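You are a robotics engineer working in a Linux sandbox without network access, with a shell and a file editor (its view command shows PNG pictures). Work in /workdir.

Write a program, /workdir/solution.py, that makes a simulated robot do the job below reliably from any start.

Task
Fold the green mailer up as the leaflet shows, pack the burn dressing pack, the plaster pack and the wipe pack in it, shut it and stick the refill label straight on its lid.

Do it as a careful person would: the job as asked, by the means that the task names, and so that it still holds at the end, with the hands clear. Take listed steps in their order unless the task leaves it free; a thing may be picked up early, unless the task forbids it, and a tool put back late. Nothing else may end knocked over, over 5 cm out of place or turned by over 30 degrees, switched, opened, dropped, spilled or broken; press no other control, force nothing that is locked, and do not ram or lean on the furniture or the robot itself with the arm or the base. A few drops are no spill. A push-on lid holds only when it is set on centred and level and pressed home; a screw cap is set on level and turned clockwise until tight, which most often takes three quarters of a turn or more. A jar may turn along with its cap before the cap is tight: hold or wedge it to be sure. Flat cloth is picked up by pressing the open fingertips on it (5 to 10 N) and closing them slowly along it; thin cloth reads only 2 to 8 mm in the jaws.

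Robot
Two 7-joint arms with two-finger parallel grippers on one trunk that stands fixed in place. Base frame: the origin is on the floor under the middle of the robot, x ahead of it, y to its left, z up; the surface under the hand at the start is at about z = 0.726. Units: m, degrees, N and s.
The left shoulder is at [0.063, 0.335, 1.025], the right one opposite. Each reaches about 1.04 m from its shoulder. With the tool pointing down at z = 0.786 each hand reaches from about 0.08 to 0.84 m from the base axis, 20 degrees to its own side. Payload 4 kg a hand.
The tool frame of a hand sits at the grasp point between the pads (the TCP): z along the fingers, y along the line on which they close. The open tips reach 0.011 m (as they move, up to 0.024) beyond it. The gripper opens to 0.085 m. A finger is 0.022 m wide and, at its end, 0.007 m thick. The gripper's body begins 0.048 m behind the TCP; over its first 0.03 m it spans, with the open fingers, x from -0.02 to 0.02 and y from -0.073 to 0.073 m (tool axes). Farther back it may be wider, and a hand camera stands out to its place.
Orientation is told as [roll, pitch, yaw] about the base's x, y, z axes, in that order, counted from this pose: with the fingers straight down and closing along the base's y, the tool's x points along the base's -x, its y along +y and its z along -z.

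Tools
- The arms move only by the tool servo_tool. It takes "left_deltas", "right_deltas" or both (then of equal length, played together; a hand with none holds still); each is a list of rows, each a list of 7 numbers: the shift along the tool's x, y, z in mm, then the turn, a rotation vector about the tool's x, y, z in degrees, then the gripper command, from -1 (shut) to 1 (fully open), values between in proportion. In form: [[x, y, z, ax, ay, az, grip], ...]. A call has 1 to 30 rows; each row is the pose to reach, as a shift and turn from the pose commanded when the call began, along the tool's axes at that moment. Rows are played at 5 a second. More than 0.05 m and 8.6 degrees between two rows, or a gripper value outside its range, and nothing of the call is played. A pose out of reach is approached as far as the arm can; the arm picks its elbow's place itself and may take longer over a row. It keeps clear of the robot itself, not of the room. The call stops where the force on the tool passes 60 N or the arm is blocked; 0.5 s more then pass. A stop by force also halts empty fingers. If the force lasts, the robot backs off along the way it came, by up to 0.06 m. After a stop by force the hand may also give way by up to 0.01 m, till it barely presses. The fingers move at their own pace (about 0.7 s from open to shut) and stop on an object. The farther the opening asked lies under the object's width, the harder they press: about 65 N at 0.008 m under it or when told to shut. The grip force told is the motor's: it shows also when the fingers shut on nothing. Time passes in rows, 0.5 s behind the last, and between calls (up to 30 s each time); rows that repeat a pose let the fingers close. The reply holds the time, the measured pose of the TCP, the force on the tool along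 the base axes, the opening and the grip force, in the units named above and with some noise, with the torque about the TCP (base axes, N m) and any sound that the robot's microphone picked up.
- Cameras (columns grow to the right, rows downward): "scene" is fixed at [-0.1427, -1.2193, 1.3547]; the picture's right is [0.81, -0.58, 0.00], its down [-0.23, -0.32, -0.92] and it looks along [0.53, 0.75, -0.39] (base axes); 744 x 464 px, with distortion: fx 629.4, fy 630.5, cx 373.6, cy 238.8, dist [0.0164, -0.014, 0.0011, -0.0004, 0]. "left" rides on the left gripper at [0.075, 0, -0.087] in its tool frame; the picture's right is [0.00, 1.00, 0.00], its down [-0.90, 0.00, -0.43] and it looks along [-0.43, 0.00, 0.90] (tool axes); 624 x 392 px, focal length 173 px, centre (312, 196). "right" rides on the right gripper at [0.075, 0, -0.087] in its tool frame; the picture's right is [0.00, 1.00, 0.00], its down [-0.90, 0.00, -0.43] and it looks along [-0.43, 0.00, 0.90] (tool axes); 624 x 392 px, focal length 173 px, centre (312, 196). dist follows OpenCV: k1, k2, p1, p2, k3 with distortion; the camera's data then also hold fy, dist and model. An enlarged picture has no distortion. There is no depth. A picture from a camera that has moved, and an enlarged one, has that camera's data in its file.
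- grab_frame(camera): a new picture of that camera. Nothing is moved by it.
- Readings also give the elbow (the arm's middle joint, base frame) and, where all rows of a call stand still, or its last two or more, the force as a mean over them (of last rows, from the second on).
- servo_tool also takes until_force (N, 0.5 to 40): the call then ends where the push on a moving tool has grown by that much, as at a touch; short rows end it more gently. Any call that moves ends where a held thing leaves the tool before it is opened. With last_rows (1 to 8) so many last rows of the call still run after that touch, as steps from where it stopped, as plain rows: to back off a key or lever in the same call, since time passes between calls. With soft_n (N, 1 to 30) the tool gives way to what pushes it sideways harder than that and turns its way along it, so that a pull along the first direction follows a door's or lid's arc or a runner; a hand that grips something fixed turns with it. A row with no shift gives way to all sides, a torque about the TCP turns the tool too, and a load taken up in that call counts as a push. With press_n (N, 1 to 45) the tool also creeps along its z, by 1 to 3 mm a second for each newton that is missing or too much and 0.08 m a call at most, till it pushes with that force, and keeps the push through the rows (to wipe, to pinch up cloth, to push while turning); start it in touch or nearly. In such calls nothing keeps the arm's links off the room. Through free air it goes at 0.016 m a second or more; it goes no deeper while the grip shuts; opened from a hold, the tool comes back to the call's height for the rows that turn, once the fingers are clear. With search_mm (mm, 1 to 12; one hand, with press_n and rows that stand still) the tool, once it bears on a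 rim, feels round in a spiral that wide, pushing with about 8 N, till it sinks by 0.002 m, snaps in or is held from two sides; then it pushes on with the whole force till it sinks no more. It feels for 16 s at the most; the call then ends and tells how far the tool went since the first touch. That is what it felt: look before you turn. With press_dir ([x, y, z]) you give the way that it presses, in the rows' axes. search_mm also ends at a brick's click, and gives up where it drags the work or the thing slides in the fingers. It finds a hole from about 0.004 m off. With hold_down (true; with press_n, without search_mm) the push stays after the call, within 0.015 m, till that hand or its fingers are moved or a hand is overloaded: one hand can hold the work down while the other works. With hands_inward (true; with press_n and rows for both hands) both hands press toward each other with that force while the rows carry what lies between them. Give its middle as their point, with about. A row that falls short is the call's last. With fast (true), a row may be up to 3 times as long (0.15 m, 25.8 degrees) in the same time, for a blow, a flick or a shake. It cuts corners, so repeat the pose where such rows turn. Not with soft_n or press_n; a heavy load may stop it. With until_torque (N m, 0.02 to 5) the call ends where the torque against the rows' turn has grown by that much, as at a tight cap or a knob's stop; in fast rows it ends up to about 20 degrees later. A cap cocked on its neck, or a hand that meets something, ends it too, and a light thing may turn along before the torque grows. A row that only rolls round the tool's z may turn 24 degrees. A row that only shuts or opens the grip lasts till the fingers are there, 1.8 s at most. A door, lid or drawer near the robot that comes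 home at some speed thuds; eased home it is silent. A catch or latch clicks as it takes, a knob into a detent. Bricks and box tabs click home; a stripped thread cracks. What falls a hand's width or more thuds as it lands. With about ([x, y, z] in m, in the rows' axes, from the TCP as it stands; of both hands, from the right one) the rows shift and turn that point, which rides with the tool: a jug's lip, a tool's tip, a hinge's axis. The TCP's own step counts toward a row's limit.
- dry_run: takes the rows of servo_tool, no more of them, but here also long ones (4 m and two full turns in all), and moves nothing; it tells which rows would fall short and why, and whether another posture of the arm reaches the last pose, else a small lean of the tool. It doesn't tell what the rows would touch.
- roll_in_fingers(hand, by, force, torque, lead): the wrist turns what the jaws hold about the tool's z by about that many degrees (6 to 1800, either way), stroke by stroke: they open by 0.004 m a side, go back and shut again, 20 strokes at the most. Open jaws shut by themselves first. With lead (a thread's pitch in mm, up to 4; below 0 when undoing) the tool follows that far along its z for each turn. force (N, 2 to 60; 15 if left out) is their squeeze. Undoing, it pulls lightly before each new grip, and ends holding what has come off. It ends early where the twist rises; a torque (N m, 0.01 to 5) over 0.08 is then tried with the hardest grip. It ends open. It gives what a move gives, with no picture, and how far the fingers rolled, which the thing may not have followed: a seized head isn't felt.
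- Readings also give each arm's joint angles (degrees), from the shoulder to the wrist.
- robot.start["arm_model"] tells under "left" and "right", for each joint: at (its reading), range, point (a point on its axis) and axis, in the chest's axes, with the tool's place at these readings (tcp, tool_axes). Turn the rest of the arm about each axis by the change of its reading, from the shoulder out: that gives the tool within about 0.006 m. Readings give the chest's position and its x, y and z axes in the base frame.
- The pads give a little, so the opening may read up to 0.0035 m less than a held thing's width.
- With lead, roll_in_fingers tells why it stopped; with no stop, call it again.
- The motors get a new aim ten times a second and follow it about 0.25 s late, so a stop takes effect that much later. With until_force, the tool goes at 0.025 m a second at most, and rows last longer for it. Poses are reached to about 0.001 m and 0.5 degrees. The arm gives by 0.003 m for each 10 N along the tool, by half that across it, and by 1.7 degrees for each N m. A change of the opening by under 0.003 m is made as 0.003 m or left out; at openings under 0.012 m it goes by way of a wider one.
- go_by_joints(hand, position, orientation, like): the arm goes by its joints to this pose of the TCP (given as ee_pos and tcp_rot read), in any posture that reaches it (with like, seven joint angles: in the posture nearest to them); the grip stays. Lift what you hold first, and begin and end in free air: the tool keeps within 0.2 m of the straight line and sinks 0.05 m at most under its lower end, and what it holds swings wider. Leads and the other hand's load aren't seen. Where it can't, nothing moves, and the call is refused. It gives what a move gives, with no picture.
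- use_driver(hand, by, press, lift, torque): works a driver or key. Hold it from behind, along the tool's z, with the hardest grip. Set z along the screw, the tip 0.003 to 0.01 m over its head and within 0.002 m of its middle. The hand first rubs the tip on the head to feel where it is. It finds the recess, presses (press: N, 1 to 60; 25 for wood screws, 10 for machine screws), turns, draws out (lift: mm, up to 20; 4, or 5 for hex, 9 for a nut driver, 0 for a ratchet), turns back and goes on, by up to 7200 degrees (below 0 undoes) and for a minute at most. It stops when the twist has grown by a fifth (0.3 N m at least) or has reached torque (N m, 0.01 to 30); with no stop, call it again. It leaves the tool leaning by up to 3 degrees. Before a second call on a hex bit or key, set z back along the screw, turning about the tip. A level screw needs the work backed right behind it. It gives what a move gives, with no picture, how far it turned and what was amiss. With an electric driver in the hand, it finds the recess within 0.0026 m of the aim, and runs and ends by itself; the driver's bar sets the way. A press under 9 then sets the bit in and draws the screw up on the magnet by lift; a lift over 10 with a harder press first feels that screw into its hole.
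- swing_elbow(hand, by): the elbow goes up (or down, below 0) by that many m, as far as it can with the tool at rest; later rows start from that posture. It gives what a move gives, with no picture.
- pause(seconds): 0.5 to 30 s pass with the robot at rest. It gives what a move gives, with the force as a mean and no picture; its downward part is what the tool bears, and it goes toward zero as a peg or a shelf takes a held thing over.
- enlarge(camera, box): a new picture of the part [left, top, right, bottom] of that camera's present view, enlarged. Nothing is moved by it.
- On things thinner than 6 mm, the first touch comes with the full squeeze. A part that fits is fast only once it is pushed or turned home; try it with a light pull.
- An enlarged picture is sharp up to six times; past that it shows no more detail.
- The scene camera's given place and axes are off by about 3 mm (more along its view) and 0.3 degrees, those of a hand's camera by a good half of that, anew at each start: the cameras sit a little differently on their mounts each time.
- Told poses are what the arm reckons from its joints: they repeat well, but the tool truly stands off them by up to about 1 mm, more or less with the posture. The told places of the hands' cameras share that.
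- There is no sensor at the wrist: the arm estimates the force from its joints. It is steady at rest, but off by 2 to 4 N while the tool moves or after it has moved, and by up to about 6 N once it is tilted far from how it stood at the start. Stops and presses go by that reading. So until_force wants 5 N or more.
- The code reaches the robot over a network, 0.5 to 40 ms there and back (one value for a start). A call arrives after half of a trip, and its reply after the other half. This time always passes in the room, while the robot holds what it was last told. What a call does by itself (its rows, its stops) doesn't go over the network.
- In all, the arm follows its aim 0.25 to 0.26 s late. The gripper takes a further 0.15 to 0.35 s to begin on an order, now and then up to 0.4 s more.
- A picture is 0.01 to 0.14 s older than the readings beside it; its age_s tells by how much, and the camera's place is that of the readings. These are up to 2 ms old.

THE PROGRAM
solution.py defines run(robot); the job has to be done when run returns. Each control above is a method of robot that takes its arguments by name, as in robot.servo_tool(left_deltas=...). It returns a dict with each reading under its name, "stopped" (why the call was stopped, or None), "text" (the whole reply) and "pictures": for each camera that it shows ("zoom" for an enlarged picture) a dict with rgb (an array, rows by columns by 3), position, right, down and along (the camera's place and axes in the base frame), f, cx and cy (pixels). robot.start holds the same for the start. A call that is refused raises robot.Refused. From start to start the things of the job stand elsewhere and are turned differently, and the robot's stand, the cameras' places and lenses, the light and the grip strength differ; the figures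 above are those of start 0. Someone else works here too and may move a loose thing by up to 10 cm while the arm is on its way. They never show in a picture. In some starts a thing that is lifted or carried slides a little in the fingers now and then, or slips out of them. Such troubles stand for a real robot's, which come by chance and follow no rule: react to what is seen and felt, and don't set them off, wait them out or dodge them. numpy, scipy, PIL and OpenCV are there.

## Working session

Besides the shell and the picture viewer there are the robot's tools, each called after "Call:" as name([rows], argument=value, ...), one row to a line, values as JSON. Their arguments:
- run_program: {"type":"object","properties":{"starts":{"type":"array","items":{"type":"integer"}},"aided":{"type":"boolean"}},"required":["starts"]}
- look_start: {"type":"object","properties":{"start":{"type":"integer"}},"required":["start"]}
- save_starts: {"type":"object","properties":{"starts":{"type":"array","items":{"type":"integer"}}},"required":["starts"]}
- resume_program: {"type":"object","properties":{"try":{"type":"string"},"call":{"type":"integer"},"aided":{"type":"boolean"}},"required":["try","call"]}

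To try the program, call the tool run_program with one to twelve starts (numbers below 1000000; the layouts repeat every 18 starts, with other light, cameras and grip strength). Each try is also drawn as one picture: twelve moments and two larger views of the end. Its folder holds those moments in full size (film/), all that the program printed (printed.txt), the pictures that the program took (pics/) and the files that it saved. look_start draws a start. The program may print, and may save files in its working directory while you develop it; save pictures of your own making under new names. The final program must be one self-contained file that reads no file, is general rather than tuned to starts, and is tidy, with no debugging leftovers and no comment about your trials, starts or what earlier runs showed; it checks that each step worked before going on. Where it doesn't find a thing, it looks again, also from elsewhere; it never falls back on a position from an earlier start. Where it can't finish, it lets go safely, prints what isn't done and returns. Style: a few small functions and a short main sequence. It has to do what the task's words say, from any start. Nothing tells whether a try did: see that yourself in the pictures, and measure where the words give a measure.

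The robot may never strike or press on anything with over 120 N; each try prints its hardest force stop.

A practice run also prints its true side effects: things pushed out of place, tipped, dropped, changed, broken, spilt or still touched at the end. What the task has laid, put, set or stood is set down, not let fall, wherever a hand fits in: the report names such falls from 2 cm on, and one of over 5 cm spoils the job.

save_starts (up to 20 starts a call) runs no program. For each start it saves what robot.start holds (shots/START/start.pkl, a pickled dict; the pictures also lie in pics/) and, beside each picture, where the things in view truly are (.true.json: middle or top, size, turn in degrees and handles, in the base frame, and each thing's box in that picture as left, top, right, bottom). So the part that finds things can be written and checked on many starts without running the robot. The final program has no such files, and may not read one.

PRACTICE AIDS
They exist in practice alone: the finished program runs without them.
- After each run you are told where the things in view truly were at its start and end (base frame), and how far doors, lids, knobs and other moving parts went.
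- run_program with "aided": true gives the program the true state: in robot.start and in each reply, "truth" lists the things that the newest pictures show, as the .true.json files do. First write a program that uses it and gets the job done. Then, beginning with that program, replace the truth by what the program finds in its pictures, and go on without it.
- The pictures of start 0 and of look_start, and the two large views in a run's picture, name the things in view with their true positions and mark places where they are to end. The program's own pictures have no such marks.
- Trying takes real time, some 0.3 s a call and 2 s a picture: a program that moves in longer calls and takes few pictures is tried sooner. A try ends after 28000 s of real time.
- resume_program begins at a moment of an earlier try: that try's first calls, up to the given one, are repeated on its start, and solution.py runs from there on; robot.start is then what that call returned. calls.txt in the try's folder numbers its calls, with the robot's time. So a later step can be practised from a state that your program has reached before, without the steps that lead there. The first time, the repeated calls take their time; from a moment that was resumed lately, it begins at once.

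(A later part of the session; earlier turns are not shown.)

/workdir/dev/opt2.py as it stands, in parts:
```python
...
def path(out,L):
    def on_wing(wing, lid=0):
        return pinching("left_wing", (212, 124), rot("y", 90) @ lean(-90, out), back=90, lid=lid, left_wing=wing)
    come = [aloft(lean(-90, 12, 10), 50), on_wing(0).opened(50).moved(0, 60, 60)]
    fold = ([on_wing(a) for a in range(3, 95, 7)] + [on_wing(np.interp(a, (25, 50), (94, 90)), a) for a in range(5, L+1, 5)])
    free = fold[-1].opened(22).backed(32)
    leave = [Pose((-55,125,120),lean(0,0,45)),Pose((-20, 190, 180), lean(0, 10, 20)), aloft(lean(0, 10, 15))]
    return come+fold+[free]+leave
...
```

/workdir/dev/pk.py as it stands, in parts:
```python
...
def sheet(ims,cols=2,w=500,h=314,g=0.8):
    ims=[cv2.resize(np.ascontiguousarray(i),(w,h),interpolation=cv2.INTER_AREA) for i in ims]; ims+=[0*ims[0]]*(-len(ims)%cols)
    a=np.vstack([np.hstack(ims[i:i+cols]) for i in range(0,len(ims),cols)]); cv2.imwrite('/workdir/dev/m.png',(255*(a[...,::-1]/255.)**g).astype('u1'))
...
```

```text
truly, parts that move: green mailer left back ear turns from 90 (shut) to 0 (open) degrees: 0 at the start, -13.5 to 122.2 on the way, 89.7 at the end; green mailer left lid wing turns from 90 (shut) to 0 (open) degrees: 0 at the start, 0 to 89.8 on the way, 89.1 at the end; green mailer left outer wall turns from 90 (shut) to 0 (open) degrees: -0 at the start, -0.5 to 90.4 on the way, 89.6 at the end; green mailer left wall top turns from 90 (shut) to 0 (open) degrees: -0 at the start, -0 to 92.2 on the way, 87.7 at the end; green mailer back wall turns from 90 (shut) to 0 (open) degrees: -0 at the start, -0.1 to 148.7 on the way, 90.7 at the end; green mailer lid turns from 90 (shut) to 0 (open) degrees: 0 at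 the start, -1.4 to 91.5 on the way, 91.5 at the end; green mailer left inner wall turns from 90 (shut) to 0 (open) degrees: -0 at the start, -0 to 112.7 on the way, 91.8 at the end; green mailer right front ear turns from 90 (shut) to 0 (open) degrees: -0 at the start, -6.6 to 172 on the way, 89.6 at the end
Trying to pack the wipe pack: a move stopped: stopped in row 1 (right hand): the force on the tool changed by as much as was asked; the commanded pose now lies on the row's line, as far along as the tool got.

start 203: the program ran to its end; ended at 1065 s after 492 calls; force stops 0; side effects: none; picture: runs/102_start203/film.png
truly, at the start (base frame, m): green mailer middle [0.598, 0.013, 0.727], turned -53.0 degrees; burn dressing pack middle [0.643, -0.429, 0.737], turned 110.0 degrees; green mailer inside top [0.601, 0.015, 0.728], turned -53.0 degrees; plaster pack middle [0.721, -0.401, 0.737], turned 108.0 degrees; wipe pack middle [0.563, -0.458, 0.737], turned 112.0 degrees; refill label middle [0.471, 0.314, 0.8], turned -77.0 degrees; refill tray middle [0.643, -0.429, 0.732], turned 110.0 degrees; green mailer right front ear middle [0.595, -0.142, 0.727], turned to -0.0 degrees (shut 90.0, open 0.0); green mailer left outer wall middle [0.518, 0.119, 0.727], turned to 0.0 degrees (shut 90.0, open 0.0); green mailer left front ear middle [0.449, 0.054, 0.727], turned to -0.0 degrees (shut 90.0, open 0.0); green mailer front wall middle [0.521, -0.045, 0.727], turned to 0.0 degrees (shut 90.0, open 0.0); green mailer left wall top middle [0.496, 0.15, 0.727], turned to 0.0 degrees (shut 90.0, open 0.0); green mailer left back ear middle [0.6, 0.168, 0.727], turned to 0.0 degrees (shut 90.0, open 0.0); green mailer back wall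 middle [0.675, 0.07, 0.727], turned to -0.0 degrees (shut 90.0, open 0.0); green mailer left inner wall middle [0.473, 0.179, 0.727], turned to 0.0 degrees (shut 90.0, open 0.0); green mailer right inner wall middle [0.723, -0.154, 0.727], turned to 0.0 degrees (shut 90.0, open 0.0)
truly, at the end (base frame, m): refill label middle [0.632, -0.063, 0.795], turned -90.0 degrees; green mailer lid middle [0.633, -0.042, 0.793], turned to 91.5 degrees (shut 90.0, open 0.0); green mailer right wall top middle [0.633, -0.138, 0.796], turned to 89.9 degrees (shut 90.0, open 0.0); green mailer left wall top middle [0.632, 0.053, 0.796], turned to 89.9 degrees (shut 90.0, open 0.0); green mailer front wall middle [0.571, -0.043, 0.761], turned to 89.4 degrees (shut 90.0, open 0.0); green mailer tuck flap middle [0.574, -0.043, 0.76], turned to 88.1 degrees (shut 90.0, open 0.0); green mailer right lid wing middle [0.634, -0.13, 0.768], turned to 89.1 degrees (shut 90.0, open 0.0); green mailer right inner wall middle [0.633, -0.134, 0.762], turned to 89.5 degrees (shut 90.0, open 0.0); green mailer back wall middle [0.694, -0.042, 0.761], turned to 90.7 degrees (shut 90.0, open 0.0); green mailer left lid wing middle [0.633, 0.045, 0.768], turned to 89.1 degrees (shut 90.0, open 0.0); green mailer right outer wall middle [0.633, -0.141, 0.761], turned to 89.6 degrees (shut 90.0, open 0.0); green mailer left inner wall middle [0.632, 0.049, 0.762], turned to 89.5 degrees (shut 90.0, open 0.0); green mailer left outer wall middle [0.632, 0.056, 0.761], turned to 89.6 degrees (shut 90.0, open 0.0); label feeder middle [0.507, 0.322, 0.763], turned -77.0 degrees; mailer leaflet middle [1.007, 0.035, 0.858], turned -85.0 degrees; refill tray middle [0.643, -0.429, 0.732], turned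 110.0 degrees
truly, parts that move: green mailer right front ear turns from 90 (shut) to 0 (open) degrees: -0 at the start, -7.7 to 172 on the way, 89.9 at the end; green mailer left outer wall turns from 90 (shut) to 0 (open) degrees: 0 at the start, -0.4 to 90.4 on the way, 89.6 at the end; green mailer left front ear turns from 90 (shut) to 0 (open) degrees: -0 at the start, -7.7 to 171.7 on the way, 89.9 at the end; green mailer front wall turns from 90 (shut) to 0 (open) degrees: 0 at the start, 0 to 138.7 on the way, 89.4 at the end; green mailer left wall top turns from 90 (shut) to 0 (open) degrees: 0 at the start, 0 to 97.9 on the way, 89.9 at the end; green mailer left back ear turns from 90 (shut) to 0 (open) degrees: 0 at the start, -14 to 119.5 on the way, 89.6 at the end; green mailer back wall turns from 90 (shut) to 0 (open) degrees: -0 at the start, -0.3 to 148.4 on the way, 90.7 at the end; green mailer left inner wall turns from 90 (shut) to 0 (open) degrees: 0 at the start, 0 to 106.3 on the way, 89.5 at the end

start 204: the program ran to its end; ended at 1008 s after 470 calls; force stops 0; side effects: none; picture: runs/102_start204/film.png
truly, at the start (base frame, m): green mailer middle [0.567, 0.004, 0.727], turned -95.0 degrees; burn dressing pack middle [0.612, -0.397, 0.738], turned -113.0 degrees; green mailer inside top [0.571, 0.003, 0.729], turned -95.0 degrees; plaster pack middle [0.536, -0.365, 0.738], turned -115.0 degrees; wipe pack middle [0.691, -0.429, 0.738], turned -111.0 degrees; refill label middle [0.54, 0.365, 0.801], turned -94.0 degrees; green mailer left front ear middle [0.483, 0.134, 0.727], turned to -0.0 degrees (shut 90.0, open 0.0); green mailer left outer wall middle [0.578, 0.136, 0.727], turned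 to 0.0 degrees (shut 90.0, open 0.0); green mailer left wall top middle [0.582, 0.174, 0.727], turned to 0.0 degrees (shut 90.0, open 0.0); green mailer left inner wall middle [0.585, 0.211, 0.727], turned to 0.0 degrees (shut 90.0, open 0.0); green mailer front wall middle [0.471, 0.012, 0.727], turned to 0.0 degrees (shut 90.0, open 0.0); green mailer left back ear middle [0.672, 0.117, 0.727], turned to 0.0 degrees (shut 90.0, open 0.0); label feeder middle [0.577, 0.362, 0.763], turned -94.0 degrees; green mailer back wall middle [0.662, -0.005, 0.727], turned to -0.0 degrees (shut 90.0, open 0.0); green mailer right inner wall middle [0.548, -0.204, 0.727], turned to 0.0 degrees (shut 90.0, open 0.0); green mailer right wall top middle [0.551, -0.167, 0.727], turned to 0.0 degrees (shut 90.0, open 0.0)
truly, at the end (base frame, m): refill label middle [0.63, -0.063, 0.796], turned -90.0 degrees; green mailer lid middle [0.63, -0.044, 0.794], turned to 91.5 degrees (shut 90.0, open 0.0); green mailer right wall top middle [0.629, -0.139, 0.796], turned to 89.9 degrees (shut 90.0, open 0.0); green mailer left wall top middle [0.629, 0.051, 0.796], turned to 90.5 degrees (shut 90.0, open 0.0); green mailer front wall middle [0.567, -0.044, 0.762], turned to 89.4 degrees (shut 90.0, open 0.0); green mailer tuck flap middle [0.57, -0.044, 0.761], turned to 88.1 degrees (shut 90.0, open 0.0); green mailer right lid wing middle [0.631, -0.131, 0.768], turned to 89.1 degrees (shut 90.0, open 0.0); green mailer right inner wall middle [0.629, -0.135, 0.762], turned to 89.5 degrees (shut 90.0, open 0.0); green mailer back wall middle [0.69, -0.044, 0.762], turned to 90.7 degrees (shut 90.0, open 0.0); green mailer right outer wall middle [0.629, -0.142, 0.762], turned to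 89.6 degrees (shut 90.0, open 0.0); green mailer left lid wing middle [0.63, 0.044, 0.768], turned to 89.1 degrees (shut 90.0, open 0.0); green mailer left inner wall middle [0.629, 0.048, 0.762], turned to 88.9 degrees (shut 90.0, open 0.0); green mailer left outer wall middle [0.629, 0.055, 0.762], turned to 89.6 degrees (shut 90.0, open 0.0); label feeder middle [0.577, 0.362, 0.763], turned -94.0 degrees; refill tray middle [0.612, -0.397, 0.733], turned -113.0 degrees; mailer leaflet middle [1.018, -0.042, 0.859], turned -91.0 degrees
truly, parts that move: green mailer left front ear turns from 90 (shut) to 0 (open) degrees: -0 at the start, -13.6 to 172 on the way, 89.8 at the end; green mailer left outer wall turns from 90 (shut) to 0 (open) degrees: 0 at the start, -0.9 to 90.4 on the way, 89.6 at the end; green mailer left wall top turns from 90 (shut) to 0 (open) degrees: 0 at the start, 0 to 93.8 on the way, 90.5 at the end; green mailer left inner wall turns from 90 (shut) to 0 (open) degrees: 0 at the start, -0.2 to 100.1 on the way, 88.9 at the end; green mailer front wall turns from 90 (shut) to 0 (open) degrees: 0 at the start, 0 to 141.5 on the way, 89.4 at the end; green mailer left back ear turns from 90 (shut) to 0 (open) degrees: 0 at the start, -15.7 to 121.9 on the way, 89.6 at the end; green mailer back wall turns from 90 (shut) to 0 (open) degrees: -0 at the start, -1 to 148.9 on the way, 90.7 at the end; green mailer right inner wall turns from 90 (shut) to 0 (open) degrees: 0 at the start, 0 to 103.8 on the way, 89.5 at the end

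start 205: the program ran to its end; ended at 1027 s after 486 calls; force stops 0; side effects: none; picture: runs/102_start205/film.png
truly, at the start (base frame, m): green mailer middle [0.558, 0.082, 0.723], turned -71.0 degrees; burn dressing pack middle [0.772, -0.388, 0.734], turned 172.0 degrees; green mailer inside top [0.562, 0.083, 0.725], turned -71.0 degrees; plaster pack middle [0.783, -0.306, 0.734], turned 170.0 degrees; wipe pack middle [0.761, -0.473, 0.734], turned 174.0 degrees; refill label middle [0.602, 0.397, 0.797], turned -109.0 degrees; green mailer left outer wall middle [0.516, 0.208, 0.723], turned to 0.0 degrees (shut 90.0, open 0.0); green mailer front wall middle [0.468, 0.051, 0.723], turned to 0.0 degrees (shut 90.0, open 0.0); green mailer left front ear middle [0.429, 0.168, 0.723], turned to -0.0 degrees (shut 90.0, open 0.0); green mailer left wall top middle [0.504, 0.244, 0.723], turned to 0.0 degrees (shut 90.0, open 0.0); green mailer back wall middle [0.649, 0.113, 0.723], turned to -0.0 degrees (shut 90.0, open 0.0); green mailer left back ear middle [0.609, 0.228, 0.723], turned to 0.0 degrees (shut 90.0, open 0.0); green mailer left inner wall middle [0.492, 0.279, 0.723], turned to 0.0 degrees (shut 90.0, open 0.0); green mailer right outer wall middle [0.601, -0.044, 0.723], turned to 0.0 degrees (shut 90.0, open 0.0); green mailer right front ear middle [0.508, -0.064, 0.723], turned to -0.0 degrees (shut 90.0, open 0.0); green mailer right back ear middle [0.687, -0.004, 0.723], turned to 0.0 degrees (shut 90.0, open 0.0)
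truly, at the end (base frame, m): refill label middle [0.633, -0.063, 0.792], turned -90.0 degrees; green mailer lid middle [0.63, -0.044, 0.79], turned to 91.5 degrees (shut 90.0, open 0.0); green mailer right wall top middle [0.629, -0.139, 0.792], turned to 89.6 degrees (shut 90.0, open 0.0); green mailer left wall top middle [0.63, 0.052, 0.792], turned to 91.5 degrees (shut 90.0, open 0.0); green mailer front wall middle [0.568, -0.043, 0.757], turned to 89.4 degrees (shut 90.0, open 0.0); green mailer tuck flap middle [0.571, -0.043, 0.756], turned to 88.1 degrees (shut 90.0, open 0.0); green mailer right lid wing middle [0.631, -0.131, 0.764], turned to 89.1 degrees (shut 90.0, open 0.0); green mailer back wall middle [0.691, -0.044, 0.758], turned to 90.7 degrees (shut 90.0, open 0.0); green mailer right inner wall middle [0.629, -0.135, 0.758], turned to 89.8 degrees (shut 90.0, open 0.0); green mailer left lid wing middle [0.631, 0.044, 0.764], turned to 89.1 degrees (shut 90.0, open 0.0); green mailer right outer wall middle [0.629, -0.142, 0.758], turned to 89.6 degrees (shut 90.0, open 0.0); green mailer left inner wall middle [0.63, 0.048, 0.758], turned to 87.9 degrees (shut 90.0, open 0.0); green mailer left outer wall middle [0.63, 0.055, 0.758], turned to 89.6 degrees (shut 90.0, open 0.0); label feeder middle [0.637, 0.384, 0.759], turned -109.0 degrees; refill tray middle [0.772, -0.388, 0.729], turned 172.0 degrees
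truly, parts that move: green mailer left outer wall turns from 90 (shut) to 0 (open) degrees: 0 at the start, 0 to 90.4 on the way, 89.6 at the end; green mailer front wall turns from 90 (shut) to 0 (open) degrees: 0 at the start, 0 to 139.8 on the way, 89.4 at the end; green mailer left front ear turns from 90 (shut) to 0 (open) degrees: -0 at the start, -10 to 172 on the way, 89.8 at the end; green mailer left wall top turns from 90 (shut) to 0 (open) degrees: 0 at the start, -0.4 to 93.3 on the way, 91.5 at the end; green mailer back wall turns from 90 (shut) to 0 (open) degrees: -0 at the start, -0.6 to 148.8 on the way, 90.7 at the end; green mailer left back ear turns from 90 (shut) to 0 (open) degrees: 0 at the start, -15.3 to 120.2 on the way, 89.6 at the end; green mailer left inner wall turns from 90 (shut) to 0 (open) degrees: 0 at the start, -0.8 to 100.4 on the way, 87.9 at the end; green mailer right outer wall turns from 90 (shut) to 0 (open) degrees: 0 at the start, -1.2 to 90.6 on the way, 89.6 at the end

start 206: the program ran to its end; ended at 1075 s after 524 calls; force stops 0; side effects: none; picture: runs/102_start206/film.png
truly, at the start (base frame, m): green mailer middle [0.581, 0.034, 0.737], turned -69.0 degrees; burn dressing pack middle [0.607, -0.409, 0.747], turned -14.0 degrees; green mailer inside top [0.585, 0.035, 0.738], turned -69.0 degrees; plaster pack middle [0.587, -0.489, 0.747], turned -16.0 degrees; wipe pack middle [0.627, -0.326, 0.747], turned -12.0 degrees; refill label middle [0.615, 0.386, 0.81], turned -83.0 degrees; green mailer left outer wall middle [0.534, 0.158, 0.737], turned to 0.0 degrees (shut 90.0, open 0.0); green mailer left front ear middle [0.449, 0.115, 0.737], turned to -0.0 degrees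 (shut 90.0, open 0.0); green mailer front wall middle [0.491, 0.0, 0.737], turned to 0.0 degrees (shut 90.0, open 0.0); green mailer left wall top middle [0.521, 0.194, 0.737], turned to 0.0 degrees (shut 90.0, open 0.0); green mailer left back ear middle [0.626, 0.182, 0.737], turned to 0.0 degrees (shut 90.0, open 0.0); green mailer back wall middle [0.671, 0.068, 0.737], turned to -0.0 degrees (shut 90.0, open 0.0); green mailer left inner wall middle [0.508, 0.229, 0.737], turned to 0.0 degrees (shut 90.0, open 0.0); green mailer right outer wall middle [0.628, -0.091, 0.737], turned to 0.0 degrees (shut 90.0, open 0.0); green mailer right front ear middle [0.536, -0.114, 0.737], turned to -0.0 degrees (shut 90.0, open 0.0); green mailer right back ear middle [0.713, -0.047, 0.737], turned to 0.0 degrees (shut 90.0, open 0.0)
truly, at the end (base frame, m): refill label middle [0.629, -0.063, 0.805], turned -91.0 degrees; green mailer lid middle [0.629, -0.043, 0.803], turned to 91.5 degrees (shut 90.0, open 0.0); green mailer right wall top middle [0.628, -0.138, 0.806], turned to 90.1 degrees (shut 90.0, open 0.0); green mailer left wall top middle [0.629, 0.052, 0.806], turned to 90.6 degrees (shut 90.0, open 0.0); green mailer front wall middle [0.566, -0.043, 0.771], turned to 89.4 degrees (shut 90.0, open 0.0); green mailer tuck flap middle [0.57, -0.043, 0.77], turned to 88.1 degrees (shut 90.0, open 0.0); green mailer right lid wing middle [0.629, -0.131, 0.778], turned to 89.1 degrees (shut 90.0, open 0.0); green mailer back wall middle [0.689, -0.043, 0.771], turned to 90.7 degrees (shut 90.0, open 0.0); green mailer right inner wall middle [0.628, -0.135, 0.772], turned to 89.3 degrees (shut 90.0, open 0.0); green mailer left lid wing middle [0.63, 0.044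, 0.778], turned to 89.1 degrees (shut 90.0, open 0.0); green mailer right outer wall middle [0.628, -0.142, 0.772], turned to 89.6 degrees (shut 90.0, open 0.0); green mailer left inner wall middle [0.629, 0.048, 0.772], turned to 88.9 degrees (shut 90.0, open 0.0); green mailer left outer wall middle [0.629, 0.055, 0.772], turned to 89.6 degrees (shut 90.0, open 0.0); label feeder middle [0.652, 0.391, 0.773], turned -83.0 degrees; refill tray middle [0.607, -0.409, 0.742], turned -14.0 degrees
truly, parts that move: green mailer left outer wall turns from 90 (shut) to 0 (open) degrees: 0 at the start, -0.7 to 90.4 on the way, 89.6 at the end; green mailer left front ear turns from 90 (shut) to 0 (open) degrees: -0 at the start, -9.8 to 172 on the way, 89.8 at the end; green mailer front wall turns from 90 (shut) to 0 (open) degrees: 0 at the start, 0 to 139.7 on the way, 89.4 at the end; green mailer left wall top turns from 90 (shut) to 0 (open) degrees: 0 at the start, 0 to 95.2 on the way, 90.6 at the end; green mailer left back ear turns from 90 (shut) to 0 (open) degrees: 0 at the start, -13.4 to 119 on the way, 89.6 at the end; green mailer back wall turns from 90 (shut) to 0 (open) degrees: -0 at the start, -0.1 to 148 on the way, 90.7 at the end; green mailer left inner wall turns from 90 (shut) to 0 (open) degrees: 0 at the start, 0 to 107.6 on the way, 88.9 at the end; green mailer right outer wall turns from 90 (shut) to 0 (open) degrees: 0 at the start, -0.1 to 90.4 on the way, 89.6 at the end
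Trying to raise the right wall: the jaws missed the card.

start 207: the program ran to its end; ended at 1058 s after 494 calls; force stops 0; side effects: none; picture: runs/102_start207/film.png
truly, at the start (base frame, m): green mailer middle [0.557, -0.024, 0.738], turned -107.0 degrees; burn dressing pack middle [0.566, -0.413, 0.749], turned -85.0 degrees; green mailer inside top [0.561, -0.025, 0.74], turned -107.0 degrees; plaster pack middle [0.483, -0.42, 0.749], turned -87.0 degrees; wipe pack middle [0.65, -0.406, 0.749], turned -83.0 degrees; refill label middle [0.522, 0.288, 0.812], turned -80.0 degrees; refill tray middle [0.566, -0.413, 0.744], turned -85.0 degrees; green mailer left front ear middle [0.502, 0.12, 0.738], turned to -0.0 degrees (shut 90.0, open 0.0); green mailer front wall middle [0.466, 0.003, 0.738], turned to 0.0 degrees (shut 90.0, open 0.0); green mailer right inner wall middle [0.498, -0.224, 0.738], turned to 0.0 degrees (shut 90.0, open 0.0); green mailer left outer wall middle [0.596, 0.103, 0.738], turned to 0.0 degrees (shut 90.0, open 0.0); green mailer left wall top middle [0.606, 0.14, 0.738], turned to 0.0 degrees (shut 90.0, open 0.0); green mailer right wall top middle [0.509, -0.188, 0.738], turned to 0.0 degrees (shut 90.0, open 0.0); green mailer left inner wall middle [0.617, 0.175, 0.738], turned to 0.0 degrees (shut 90.0, open 0.0); label feeder middle [0.558, 0.294, 0.774], turned -80.0 degrees; green mailer right front ear middle [0.432, -0.115, 0.738], turned to -0.0 degrees (shut 90.0, open 0.0)
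truly, at the end (base frame, m): refill label middle [0.632, -0.062, 0.807], turned -92.0 degrees; green mailer lid middle [0.633, -0.04, 0.805], turned to 91.5 degrees (shut 90.0, open 0.0); green mailer right wall top middle [0.63, -0.135, 0.807], turned to 90.7 degrees (shut 90.0, open 0.0); green mailer left wall top middle [0.634, 0.055, 0.807], turned to 90.5 degrees (shut 90.0, open 0.0); green mailer front wall middle [0.57, -0.039, 0.773], turned to 89.4 degrees (shut 90.0, open 0.0); green mailer tuck flap middle [0.573, -0.039, 0.772], turned to 88.1 degrees (shut 90.0, open 0.0); green mailer right lid wing middle [0.632, -0.128, 0.779], turned to 89.1 degrees (shut 90.0, open 0.0); green mailer right inner wall middle [0.63, -0.132, 0.773], turned to 88.8 degrees (shut 90.0, open 0.0); green mailer back wall middle [0.693, -0.041, 0.773], turned to 90.7 degrees (shut 90.0, open 0.0); green mailer right outer wall middle [0.63, -0.139, 0.773], turned to 89.6 degrees (shut 90.0, open 0.0); green mailer left lid wing middle [0.635, 0.047, 0.779], turned to 89.1 degrees (shut 90.0, open 0.0); green mailer left inner wall middle [0.633, 0.051, 0.773], turned to 88.9 degrees (shut 90.0, open 0.0); green mailer left outer wall middle [0.634, 0.058, 0.773], turned to 89.6 degrees (shut 90.0, open 0.0); label feeder middle [0.558, 0.294, 0.774], turned -80.0 degrees; mailer leaflet middle [1.016, -0.035, 0.87], turned -89.0 degrees; refill tray middle [0.566, -0.413, 0.744], turned -85.0 degrees
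truly, parts that move: green mailer left front ear turns from 90 (shut) to 0 (open) degrees: -0 at the start, -5.7 to 170.7 on the way, 90 at the end; green mailer front wall turns from 90 (shut) to 0 (open) degrees: 0 at the start, 0 to 137.7 on the way, 89.4 at the end; green mailer right inner wall turns from 90 (shut) to 0 (open) degrees: 0 at the start, -0.3 to 102.1 on the way, 88.8 at the end; green mailer left outer wall turns from 90 (shut) to 0 (open) degrees: 0 at the start, -0.6 to 90.4 on the way, 89.6 at the end; green mailer left wall top turns from 90 (shut) to 0 (open) degrees: 0 at the start, 0 to 98.2 on the way, 90.5 at the end; green mailer right wall top turns from 90 (shut) to 0 (open) degrees: 0 at the start, -0.2 to 95.7 on the way, 90.7 at the end; green mailer left inner wall turns from 90 (shut) to 0 (open) degrees: 0 at the start, 0 to 99.3 on the way, 88.9 at the end; green mailer right front ear turns from 90 (shut) to 0 (open) degrees: -0 at the start, -5.7 to 171.3 on the way, 89.8 at the end
Trying to pack the plaster pack: go_by_joints was refused: it found no way there; nothing moved.

start 208: the program ran to its end; ended at 1079 s after 510 calls; force stops 0; side effects: none; picture: runs/102_start208/film.png
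truly, at the start (base frame, m): green mailer middle [0.582, -0.06, 0.723], turned -82.0 degrees; burn dressing pack middle [0.589, -0.515, 0.734], turned 109.0 degrees; green mailer inside top [0.586, -0.06, 0.725], turned -82.0 degrees; plaster pack middle [0.668, -0.489, 0.734], turned 107.0 degrees; wipe pack middle [0.509, -0.543, 0.734], turned 111.0 degrees; refill label middle [0.614, 0.28, 0.797], turned -115.0 degrees; refill tray middle [0.589, -0.515, 0.729], turned 109.0 degrees; green mailer left front ear middle [0.471, 0.047, 0.723], turned to -0.0 degrees (shut 90.0, open 0.0); green mailer front wall middle [0.487, -0.074, 0.723], turned to 0.0 degrees (shut 90.0, open 0.0); green mailer right inner wall middle [0.612, -0.266, 0.723], turned to 0.0 degrees (shut 90.0, open 0.0); green mailer left outer wall middle [0.563, 0.071, 0.723], turned to 0.0 degrees (shut 90.0, open 0.0); green mailer left wall top middle [0.557, 0.109, 0.723], turned to 0.0 degrees (shut 90.0, open 0.0); green mailer left inner wall middle [0.552, 0.145, 0.723], turned to 0.0 degrees (shut 90.0, open 0.0); green mailer right wall top middle [0.607, -0.23, 0.723], turned to 0.0 degrees (shut 90.0, open 0.0); green mailer right front ear middle [0.506, -0.196, 0.723], turned to -0.0 degrees (shut 90.0, open 0.0); green mailer right outer wall middle [0.601, -0.192, 0.723], turned to 0.0 degrees (shut 90.0, open 0.0)
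truly, at the end (base frame, m): refill label middle [0.631, -0.064, 0.792], turned -92.0 degrees; green mailer lid middle [0.63, -0.044, 0.79], turned to 91.5 degrees (shut 90.0, open 0.0); green mailer right wall top middle [0.629, -0.139, 0.793], turned to 86.5 degrees (shut 90.0, open 0.0); green mailer left wall top middle [0.63, 0.051, 0.792], turned to 89.5 degrees (shut 90.0, open 0.0); green mailer front wall middle [0.568, -0.044, 0.758], turned to 89.4 degrees (shut 90.0, open 0.0); green mailer tuck flap middle [0.571, -0.044, 0.757], turned to 88.1 degrees (shut 90.0, open 0.0); green mailer right lid wing middle [0.631, -0.131, 0.764], turned to 89.1 degrees (shut 90.0, open 0.0); green mailer back wall middle [0.691, -0.044, 0.758], turned to 90.7 degrees (shut 90.0, open 0.0); green mailer right inner wall middle [0.629, -0.135, 0.759], turned to 92.9 degrees (shut 90.0, open 0.0); green mailer left lid wing middle [0.631, 0.044, 0.764], turned to 89.1 degrees (shut 90.0, open 0.0); green mailer right outer wall middle [0.629, -0.142, 0.758], turned to 89.6 degrees (shut 90.0, open 0.0); green mailer left inner wall middle [0.63, 0.048, 0.758], turned to 89.9 degrees (shut 90.0, open 0.0); green mailer left outer wall middle [0.63, 0.055, 0.758], turned to 89.6 degrees (shut 90.0, open 0.0); label feeder middle [0.647, 0.264, 0.759], turned -115.0 degrees; mailer leaflet middle [1.02, -0.066, 0.855], turned -92.0 degrees
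truly, parts that move: green mailer left front ear turns from 90 (shut) to 0 (open) degrees: -0 at the start, -10 to 172 on the way, 89.8 at the end; green mailer front wall turns from 90 (shut) to 0 (open) degrees: 0 at the start, 0 to 139.8 on the way, 89.4 at the end; green mailer right inner wall turns from 90 (shut) to 0 (open) degrees: 0 at the start, -0.1 to 113 on the way, 92.9 at the end; green mailer left outer wall turns from 90 (shut) to 0 (open) degrees: 0 at the start, 0 to 90.4 on the way, 89.6 at the end; green mailer left wall top turns from 90 (shut) to 0 (open) degrees: 0 at the start, 0 to 95 on the way, 89.5 at the end; green mailer left inner wall turns from 90 (shut) to 0 (open) degrees: 0 at the start, -0.2 to 104.4 on the way, 89.9 at the end; green mailer right wall top turns from 90 (shut) to 0 (open) degrees: 0 at the start, 0 to 87.3 on the way, 86.5 at the end; green mailer right front ear turns from 90 (shut) to 0 (open) degrees: -0 at the start, -10 to 171.6 on the way, 89.6 at the end

start 209: the program ran to its end; ended at 1100 s after 542 calls; force stops 0; side effects: none; picture: runs/102_start209/film.png
truly, at the start (base frame, m): green mailer middle [0.584, -0.021, 0.723], turned -121.0 degrees; burn dressing pack middle [0.5, -0.445, 0.734], turned 167.0 degrees; green mailer inside top [0.587, -0.023, 0.725], turned -121.0 degrees; plaster pack middle [0.52, -0.364, 0.734], turned 165.0 degrees; wipe pack middle [0.481, -0.528, 0.734], turned 169.0 degrees; refill label middle [0.593, 0.35, 0.797], turned -111.0 degrees; green mailer left front ear middle [0.565, 0.132, 0.723], turned to -0.0 degrees (shut 90.0, open 0.0); green mailer front wall middle [0.501, 0.027, 0.723], turned to 0.0 degrees (shut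 90.0, open 0.0); green mailer left outer wall middle [0.652, 0.093, 0.723], turned to 0.0 degrees (shut 90.0, open 0.0); green mailer left wall top middle [0.671, 0.126, 0.723], turned to 0.0 degrees (shut 90.0, open 0.0); green mailer left inner wall middle [0.69, 0.158, 0.723], turned to 0.0 degrees (shut 90.0, open 0.0); refill tray middle [0.5, -0.445, 0.729], turned 167.0 degrees; label feeder middle [0.628, 0.337, 0.759], turned -111.0 degrees; green mailer left back ear middle [0.728, 0.036, 0.723], turned to 0.0 degrees (shut 90.0, open 0.0); green mailer right front ear middle [0.44, -0.079, 0.723], turned to -0.0 degrees (shut 90.0, open 0.0); green mailer right inner wall middle [0.478, -0.2, 0.723], turned to 0.0 degrees (shut 90.0, open 0.0)
truly, at the end (base frame, m): refill label middle [0.631, -0.061, 0.792], turned -92.0 degrees; green mailer lid middle [0.63, -0.038, 0.79], turned to 91.5 degrees (shut 90.0, open 0.0); green mailer right wall top middle [0.627, -0.134, 0.792], turned to 89.3 degrees (shut 90.0, open 0.0); green mailer left wall top middle [0.632, 0.057, 0.792], turned to 90.6 degrees (shut 90.0, open 0.0); green mailer front wall middle [0.568, -0.037, 0.757], turned to 89.4 degrees (shut 90.0, open 0.0); green mailer tuck flap middle [0.571, -0.037, 0.756], turned to 88.1 degrees (shut 90.0, open 0.0); green mailer right lid wing middle [0.629, -0.126, 0.764], turned to 89.1 degrees (shut 90.0, open 0.0); green mailer right inner wall middle [0.627, -0.13, 0.758], turned to 90.2 degrees (shut 90.0, open 0.0); green mailer back wall middle [0.691, -0.04, 0.758], turned to 90.7 degrees (shut 90.0, open 0.0); green mailer right outer wall middle [0.627, -0.137, 0.758], turned to 89.6 degrees (shut 90.0, open 0.0); green mailer left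 lid wing middle [0.633, 0.049, 0.764], turned to 89.1 degrees (shut 90.0, open 0.0); green mailer left inner wall middle [0.632, 0.053, 0.758], turned to 88.8 degrees (shut 90.0, open 0.0); green mailer left outer wall middle [0.632, 0.06, 0.758], turned to 89.6 degrees (shut 90.0, open 0.0); label feeder middle [0.628, 0.337, 0.759], turned -111.0 degrees; mailer leaflet middle [1.027, -0.046, 0.854], turned -92.0 degrees
truly, parts that move: green mailer left front ear turns from 90 (shut) to 0 (open) degrees: -0 at the start, -7 to 172 on the way, 89.7 at the end; green mailer front wall turns from 90 (shut) to 0 (open) degrees: 0 at the start, 0 to 138.4 on the way, 89.4 at the end; green mailer left outer wall turns from 90 (shut) to 0 (open) degrees: 0 at the start, 0 to 90.4 on the way, 89.6 at the end; green mailer left wall top turns from 90 (shut) to 0 (open) degrees: 0 at the start, 0 to 92.6 on the way, 90.6 at the end; green mailer left inner wall turns from 90 (shut) to 0 (open) degrees: 0 at the start, -0.3 to 102.3 on the way, 88.8 at the end; green mailer left back ear turns from 90 (shut) to 0 (open) degrees: 0 at the start, -13.7 to 120.4 on the way, 89.6 at the end; green mailer right front ear turns from 90 (shut) to 0 (open) degrees: -0 at the start, -7 to 171.7 on the way, 89.9 at the end; green mailer right inner wall turns from 90 (shut) to 0 (open) degrees: 0 at the start, -0.4 to 102.7 on the way, 90.2 at the end
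Trying to pack the wipe pack: a move stopped: stopped in row 1 (right hand): the force on the tool changed by as much as was asked; the commanded pose now lies on the row's line, as far along as the tool got.

start 210: the program ran to its end; ended at 999 s after 483 calls; force stops 0; side effects: none; picture: runs/102_start210/film.png
truly, at the start (base frame, m): green mailer middle [0.617, 0.078, 0.726], turned -88.0 degrees; burn dressing pack middle [0.692, -0.373, 0.737], turned 144.0 degrees; green mailer inside top [0.621, 0.078, 0.728], turned -88.0 degrees; plaster pack middle [0.741, -0.306, 0.737], turned 142.0 degrees; wipe pack middle [0.642, -0.442, 0.737], turned 146.0 degrees; refill label middle [0.638, 0.397, 0.8], turned -102.0 degrees; green mailer right inner wall middle [0.624, -0.13, 0.726], turned to 0.0 degrees (shut 90.0, open 0.0); green mailer right front ear middle [0.527, -0.047, 0.726], turned to -0.0 degrees (shut 90.0, open 0.0); green mailer right wall top middle [0.623, -0.092, 0.726], turned to 0.0 degrees (shut 90.0, open 0.0); green mailer right outer wall middle [0.621, -0.055, 0.726], turned to 0.0 degrees (shut 90.0, open 0.0); green mailer left front ear middle [0.519, 0.198, 0.726], turned to -0.0 degrees (shut 90.0, open 0.0); green mailer front wall middle [0.522, 0.075, 0.726], turned to 0.0 degrees (shut 90.0, open 0.0); refill tray middle [0.692, -0.373, 0.732], turned 144.0 degrees; green mailer left outer wall middle [0.613, 0.211, 0.726], turned to 0.0 degrees (shut 90.0, open 0.0); green mailer left wall top middle [0.612, 0.249, 0.726], turned to 0.0 degrees (shut 90.0, open 0.0); green mailer right back ear middle [0.716, -0.041, 0.726], turned to 0.0 degrees (shut 90.0, open 0.0)
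truly, at the end (base frame, m): refill label middle [0.632, -0.059, 0.795], turned -90.0 degrees; green mailer lid middle [0.631, -0.039, 0.793], turned to 91.5 degrees (shut 90.0, open 0.0); green mailer right wall top middle [0.63, -0.134, 0.795], turned to 89.4 degrees (shut 90.0, open 0.0); green mailer left wall top middle [0.63, 0.056, 0.795], turned to 91.2 degrees (shut 90.0, open 0.0); green mailer front wall middle [0.568, -0.039, 0.761], turned to 89.4 degrees (shut 90.0, open 0.0); green mailer tuck flap middle [0.571, -0.039, 0.76], turned to 88.1 degrees (shut 90.0, open 0.0); green mailer right lid wing middle [0.631, -0.127, 0.767], turned to 89.1 degrees (shut 90.0, open 0.0); green mailer back wall middle [0.691, -0.039, 0.761], turned to 90.7 degrees (shut 90.0, open 0.0); green mailer right inner wall middle [0.63, -0.131, 0.761], turned to 90.0 degrees (shut 90.0, open 0.0); green mailer left lid wing middle [0.631, 0.048, 0.767], turned to 89.1 degrees (shut 90.0, open 0.0); green mailer right outer wall middle [0.63, -0.138, 0.761], turned to 89.6 degrees (shut 90.0, open 0.0); green mailer left inner wall middle [0.63, 0.052, 0.761], turned to 88.2 degrees (shut 90.0, open 0.0); green mailer left outer wall middle [0.63, 0.059, 0.761], turned to 89.6 degrees (shut 90.0, open 0.0); label feeder middle [0.674, 0.389, 0.762], turned -102.0 degrees; refill tray middle [0.692, -0.373, 0.732], turned 144.0 degrees
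truly, parts that move: green mailer right inner wall turns from 90 (shut) to 0 (open) degrees: 0 at the start, 0 to 105.7 on the way, 90 at the end; green mailer right front ear turns from 90 (shut) to 0 (open) degrees: -0 at the start, -10.1 to 172 on the way, 89.6 at the end; green mailer right wall top turns from 90 (shut) to 0 (open) degrees: 0 at the start, 0 to 89.7 on the way, 89.4 at the end; green mailer right outer wall turns from 90 (shut) to 0 (open) degrees: 0 at the start, -1.2 to 90.5 on the way, 89.6 at the end; green mailer left front ear turns from 90 (shut) to 0 (open) degrees: -0 at the start, -10.1 to 172 on the way, 89.8 at the end; green mailer front wall turns from 90 (shut) to 0 (open) degrees: 0 at the start, 0 to 139.9 on the way, 89.4 at the end; green mailer left outer wall turns from 90 (shut) to 0 (open) degrees: 0 at the start, 0 to 90.4 on the way, 89.6 at the end; green mailer left wall top turns from 90 (shut) to 0 (open) degrees: 0 at the start, -0.1 to 94.1 on the way, 91.2 at the end

start 211: the program ran to its end; ended at 1028 s after 502 calls; force stops 0; side effects: none; picture: runs/102_start211/film.png
truly, at the start (base frame, m): green mailer middle [0.588, 0.103, 0.733], turned -81.0 degrees; burn dressing pack middle [0.665, -0.332, 0.744], turned -10.0 degrees; green mailer inside top [0.592, 0.104, 0.735], turned -81.0 degrees; plaster pack middle [0.651, -0.414, 0.744], turned -12.0 degrees; wipe pack middle [0.68, -0.248, 0.744], turned -8.0 degrees; refill label middle [0.463, 0.404, 0.807], turned -78.0 degrees; green mailer left front ear middle [0.474, 0.208, 0.733], turned to -0.0 degrees (shut 90.0, open 0.0); green mailer left outer wall middle [0.566, 0.234, 0.733], turned to 0.0 degrees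 (shut 90.0, open 0.0); green mailer left wall top middle [0.56, 0.271, 0.733], turned to 0.0 degrees (shut 90.0, open 0.0); green mailer front wall middle [0.493, 0.087, 0.733], turned to 0.0 degrees (shut 90.0, open 0.0); green mailer left inner wall middle [0.554, 0.308, 0.733], turned to 0.0 degrees (shut 90.0, open 0.0); green mailer right inner wall middle [0.622, -0.102, 0.733], turned to 0.0 degrees (shut 90.0, open 0.0); label feeder middle [0.499, 0.411, 0.769], turned -78.0 degrees; green mailer left back ear middle [0.661, 0.239, 0.733], turned to 0.0 degrees (shut 90.0, open 0.0); refill tray middle [0.665, -0.332, 0.739], turned -10.0 degrees; green mailer right front ear middle [0.514, -0.033, 0.733], turned to -0.0 degrees (shut 90.0, open 0.0)
truly, at the end (base frame, m): refill label middle [0.632, -0.018, 0.802], turned -91.0 degrees; green mailer lid middle [0.633, 0.003, 0.8], turned to 91.5 degrees (shut 90.0, open 0.0); green mailer right wall top middle [0.633, -0.092, 0.802], turned to 87.9 degrees (shut 90.0, open 0.0); green mailer left wall top middle [0.632, 0.098, 0.802], turned to 90.0 degrees (shut 90.0, open 0.0); green mailer front wall middle [0.57, 0.002, 0.767], turned to 89.4 degrees (shut 90.0, open 0.0); green mailer tuck flap middle [0.574, 0.003, 0.766], turned to 88.1 degrees (shut 90.0, open 0.0); green mailer right lid wing middle [0.634, -0.084, 0.774], turned to 89.1 degrees (shut 90.0, open 0.0); green mailer right inner wall middle [0.633, -0.089, 0.768], turned to 91.5 degrees (shut 90.0, open 0.0); green mailer back wall middle [0.693, 0.003, 0.768], turned to 90.7 degrees (shut 90.0, open 0.0); green mailer right outer wall middle [0.633, -0.096, 0.768], turned to 89.6 degrees (shut 90.0, open 0.0); green mailer left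 lid wing middle [0.633, 0.09, 0.774], turned to 89.1 degrees (shut 90.0, open 0.0); green mailer left inner wall middle [0.632, 0.094, 0.768], turned to 89.4 degrees (shut 90.0, open 0.0); green mailer left outer wall middle [0.632, 0.101, 0.768], turned to 89.6 degrees (shut 90.0, open 0.0); label feeder middle [0.499, 0.411, 0.769], turned -78.0 degrees; refill tray middle [0.665, -0.332, 0.739], turned -10.0 degrees
truly, parts that move: green mailer left front ear turns from 90 (shut) to 0 (open) degrees: -0 at the start, -10.6 to 172 on the way, 89.9 at the end; green mailer left outer wall turns from 90 (shut) to 0 (open) degrees: 0 at the start, 0 to 90.4 on the way, 89.6 at the end; green mailer left wall top turns from 90 (shut) to 0 (open) degrees: 0 at the start, 0 to 93.8 on the way, 90 at the end; green mailer front wall turns from 90 (shut) to 0 (open) degrees: 0 at the start, 0 to 140.1 on the way, 89.4 at the end; green mailer left inner wall turns from 90 (shut) to 0 (open) degrees: 0 at the start, 0 to 101.1 on the way, 89.4 at the end; green mailer right inner wall turns from 90 (shut) to 0 (open) degrees: 0 at the start, 0 to 110.1 on the way, 91.5 at the end; green mailer left back ear turns from 90 (shut) to 0 (open) degrees: 0 at the start, -14.3 to 121.6 on the way, 89.6 at the end; green mailer right front ear turns from 90 (shut) to 0 (open) degrees: -0 at the start, -10.6 to 172 on the way, 89.9 at the end
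```

```bash
cd /workdir && cat dev/pk.py; ls runs/102_start200 runs/102_start200/film; ls runs/102_start200/pics | wc -l; for s in $(seq 200 211); do echo "== $s: $(cat runs/102_start$s/printed.txt | cut -c1-160)"; done; cmp solution.py dev/clean_v5.py && echo same; ls runs/102_start200/pics | grep png | tr '\n' ' '
```

```text
import pickle,cv2,glob,numpy as np
def pics(d):
    f=open(d+'/pics.pkl','rb'); out=[]
    try:
        while 1:
            p=pickle.load(f); p['pic']['rgb']=cv2.imdecode(p['pic']['rgb'],1); out.append(p)
    except EOFError: pass
    return out
def sheet(ims,cols=2,w=500,h=314,g=0.8):
    ims=[cv2.resize(np.ascontiguousarray(i),(w,h),interpolation=cv2.INTER_AREA) for i in ims]; ims+=[0*ims[0]]*(-len(ims)%cols)
    a=np.vstack([np.hstack(ims[i:i+cols]) for i in range(0,len(ims),cols)]); cv2.imwrite('/workdir/dev/m.png',(255*(a[...,::-1]/255.)**g).astype('u1'))
def film(d): return [cv2.imread(x)[...,::-1] for x in sorted(glob.glob(d+'/film/*'))]
def run(n): return sorted(glob.glob(f'/workdir/runs/{n:03d}_*'))[0]
runs/102_start200:
calls.txt
film
film.png
pics
printed.txt
solution.py

runs/102_start200/film:
00_0s.png
01_29s.png
02_79s.png
03_117s.png
04_184s.png
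05_236s.png
06_330s.png
07_416s.png
08_581s.png
09_717s.png
10_947s.png
11_1035s.png
258
== 200: 
== 201: 
== 202: Trying to pack the wipe pack: a move stopped: stopped in row 1 (right hand): the force on the tool changed by as much as was asked; the commanded pose now lies 
== 203: 
== 204: 
== 205: 
== 206: Trying to raise the right wall: the jaws missed the card.
== 207: Trying to pack the plaster pack: go_by_joints was refused: it found no way there; nothing moved.
== 208: 
== 209: Trying to pack the wipe pack: a move stopped: stopped in row 1 (right hand): the force on the tool changed by as much as was asked; the commanded pose now lies 
== 210: 
== 211: 
same
000_left.png 000_right.png 000_scene.png 007_left.png 008_right.png 013_left.png 014_zoom.png 015_right.png 016_zoom.png 027_left.png 028_zoom.png 029_right.png 030_zoom.png 047_left.png 048_zoom.png 049_right.png 050_zoom.png 079_left.png 080_zoom.png 081_right.png 082_zoom.png 104_left.png 105_zoom.png 106_right.png 107_zoom.png 131_left.png 132_zoom.png 133_right.png 134_zoom.png 165_left.png 166_zoom.png 167_right.png 168_zoom.png 189_left.png 190_zoom.png 191_right.png 192_zoom.png 214_left.png 215_zoom.png 216_right.png 217_zoom.png 242_left.png 243_zoom.png 244_right.png 245_zoom.png 253_left.png 254_zoom.png 255_right.png 256_zoom.png 259_right.png 260_right.png 261_zoom.png 262_right.png 263_right.png 264_zoom.png 267_right.png 268_right.png 269_zoom.png 299_left.png 300_zoom.png 301_right.png 302_zoom.png 310_right.png 311_right.png 312_zoom.png 316_right.png 317_right.png 318_zoom.png 321_right.png 322_right.png 323_zoom.png 353_left.png 354_zoom.png 355_right.png 356_zoom.png 364_right.png 365_right.png 366_zoom.png 370_right.png 371_right.png 372_zoom.png 375_right.png 376_right.png 377_zoom.png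 413_left.png 414_zoom.png 415_right.png 416_zoom.png 423_right.png 424_right.png 425_zoom.png 439_left.png 440_zoom.png 441_right.png 442_zoom.png 450_left.png 451_zoom.png 452_right.png 453_zoom.png 471_left.png 472_zoom.png 473_right.png 474_zoom.png 488_left.png 489_zoom.png 490_right.png 491_zoom.png 499_left.png 500_zoom.png 501_right.png 502_zoom.png 505_left.png 506_left.png 507_zoom.png 510_left.png 511_left.png 512_zoom.png 520_left.png 521_zoom.png 522_right.png 523_zoom.png 525_left.png 526_zoom.png 540_left.png 541_zoom.png 542_right.png 543_zoom.png 544_right.png 545_zoom.png 
```

View /workdir/runs/102_start209/film.png

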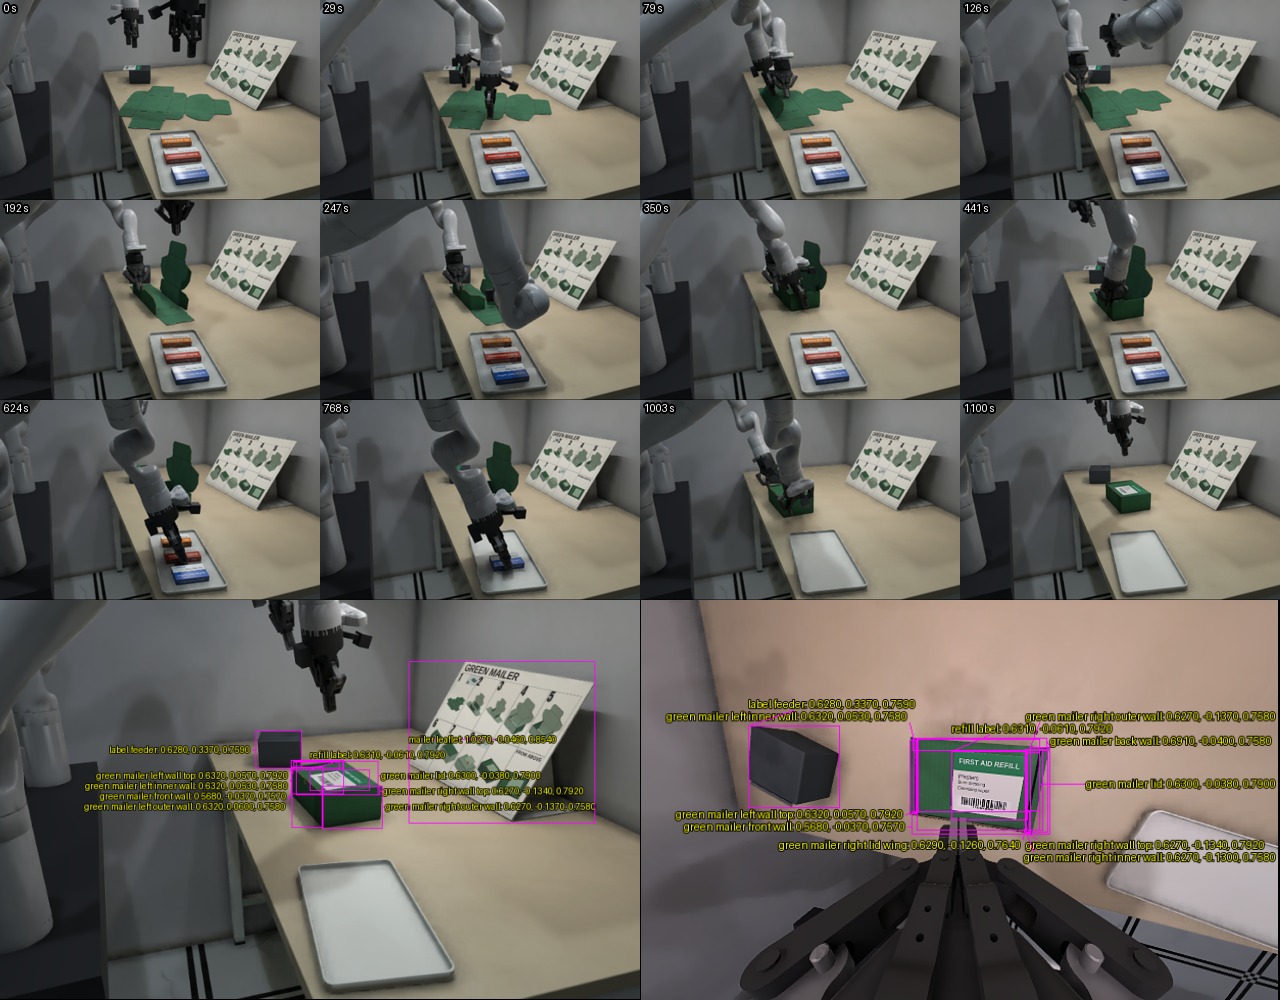

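```bash
cd /workdir && cat > dev/mont.py <<'E'
import sys,glob,json,cv2,numpy as np,os
sys.path.insert(0,'dev')
from pk import sheet
n=sys.argv[1]
ims=[];ends=[]
for d in sorted(glob.glob(f'runs/{n}_*')):
    fs=sorted(glob.glob(d+'/pics/*.png'))
    names=[os.path.basename(f).split('_')[1][:-4] for f in fs]
    k=max(i for i in range(len(fs)-2) if names[i:i+3]==['right','right','zoom'])
    for lst,f in ((ims,fs[k+2]),(ends,fs[-1])):
        im=cv2.resize(cv2.imread(f),(400,280)); cv2.putText(im,d[-3:],(5,25),0,0.8,(0,255,255),2); lst.append(im[...,::-1])
sheet(ims,4,400,280); os.rename('dev/m.png','dev/m_packs.png')
sheet(ends,4,400,280); os.rename('dev/m.png','dev/m_ends.png')
E
python dev/mont.py 102
```

```text
(no output)
```

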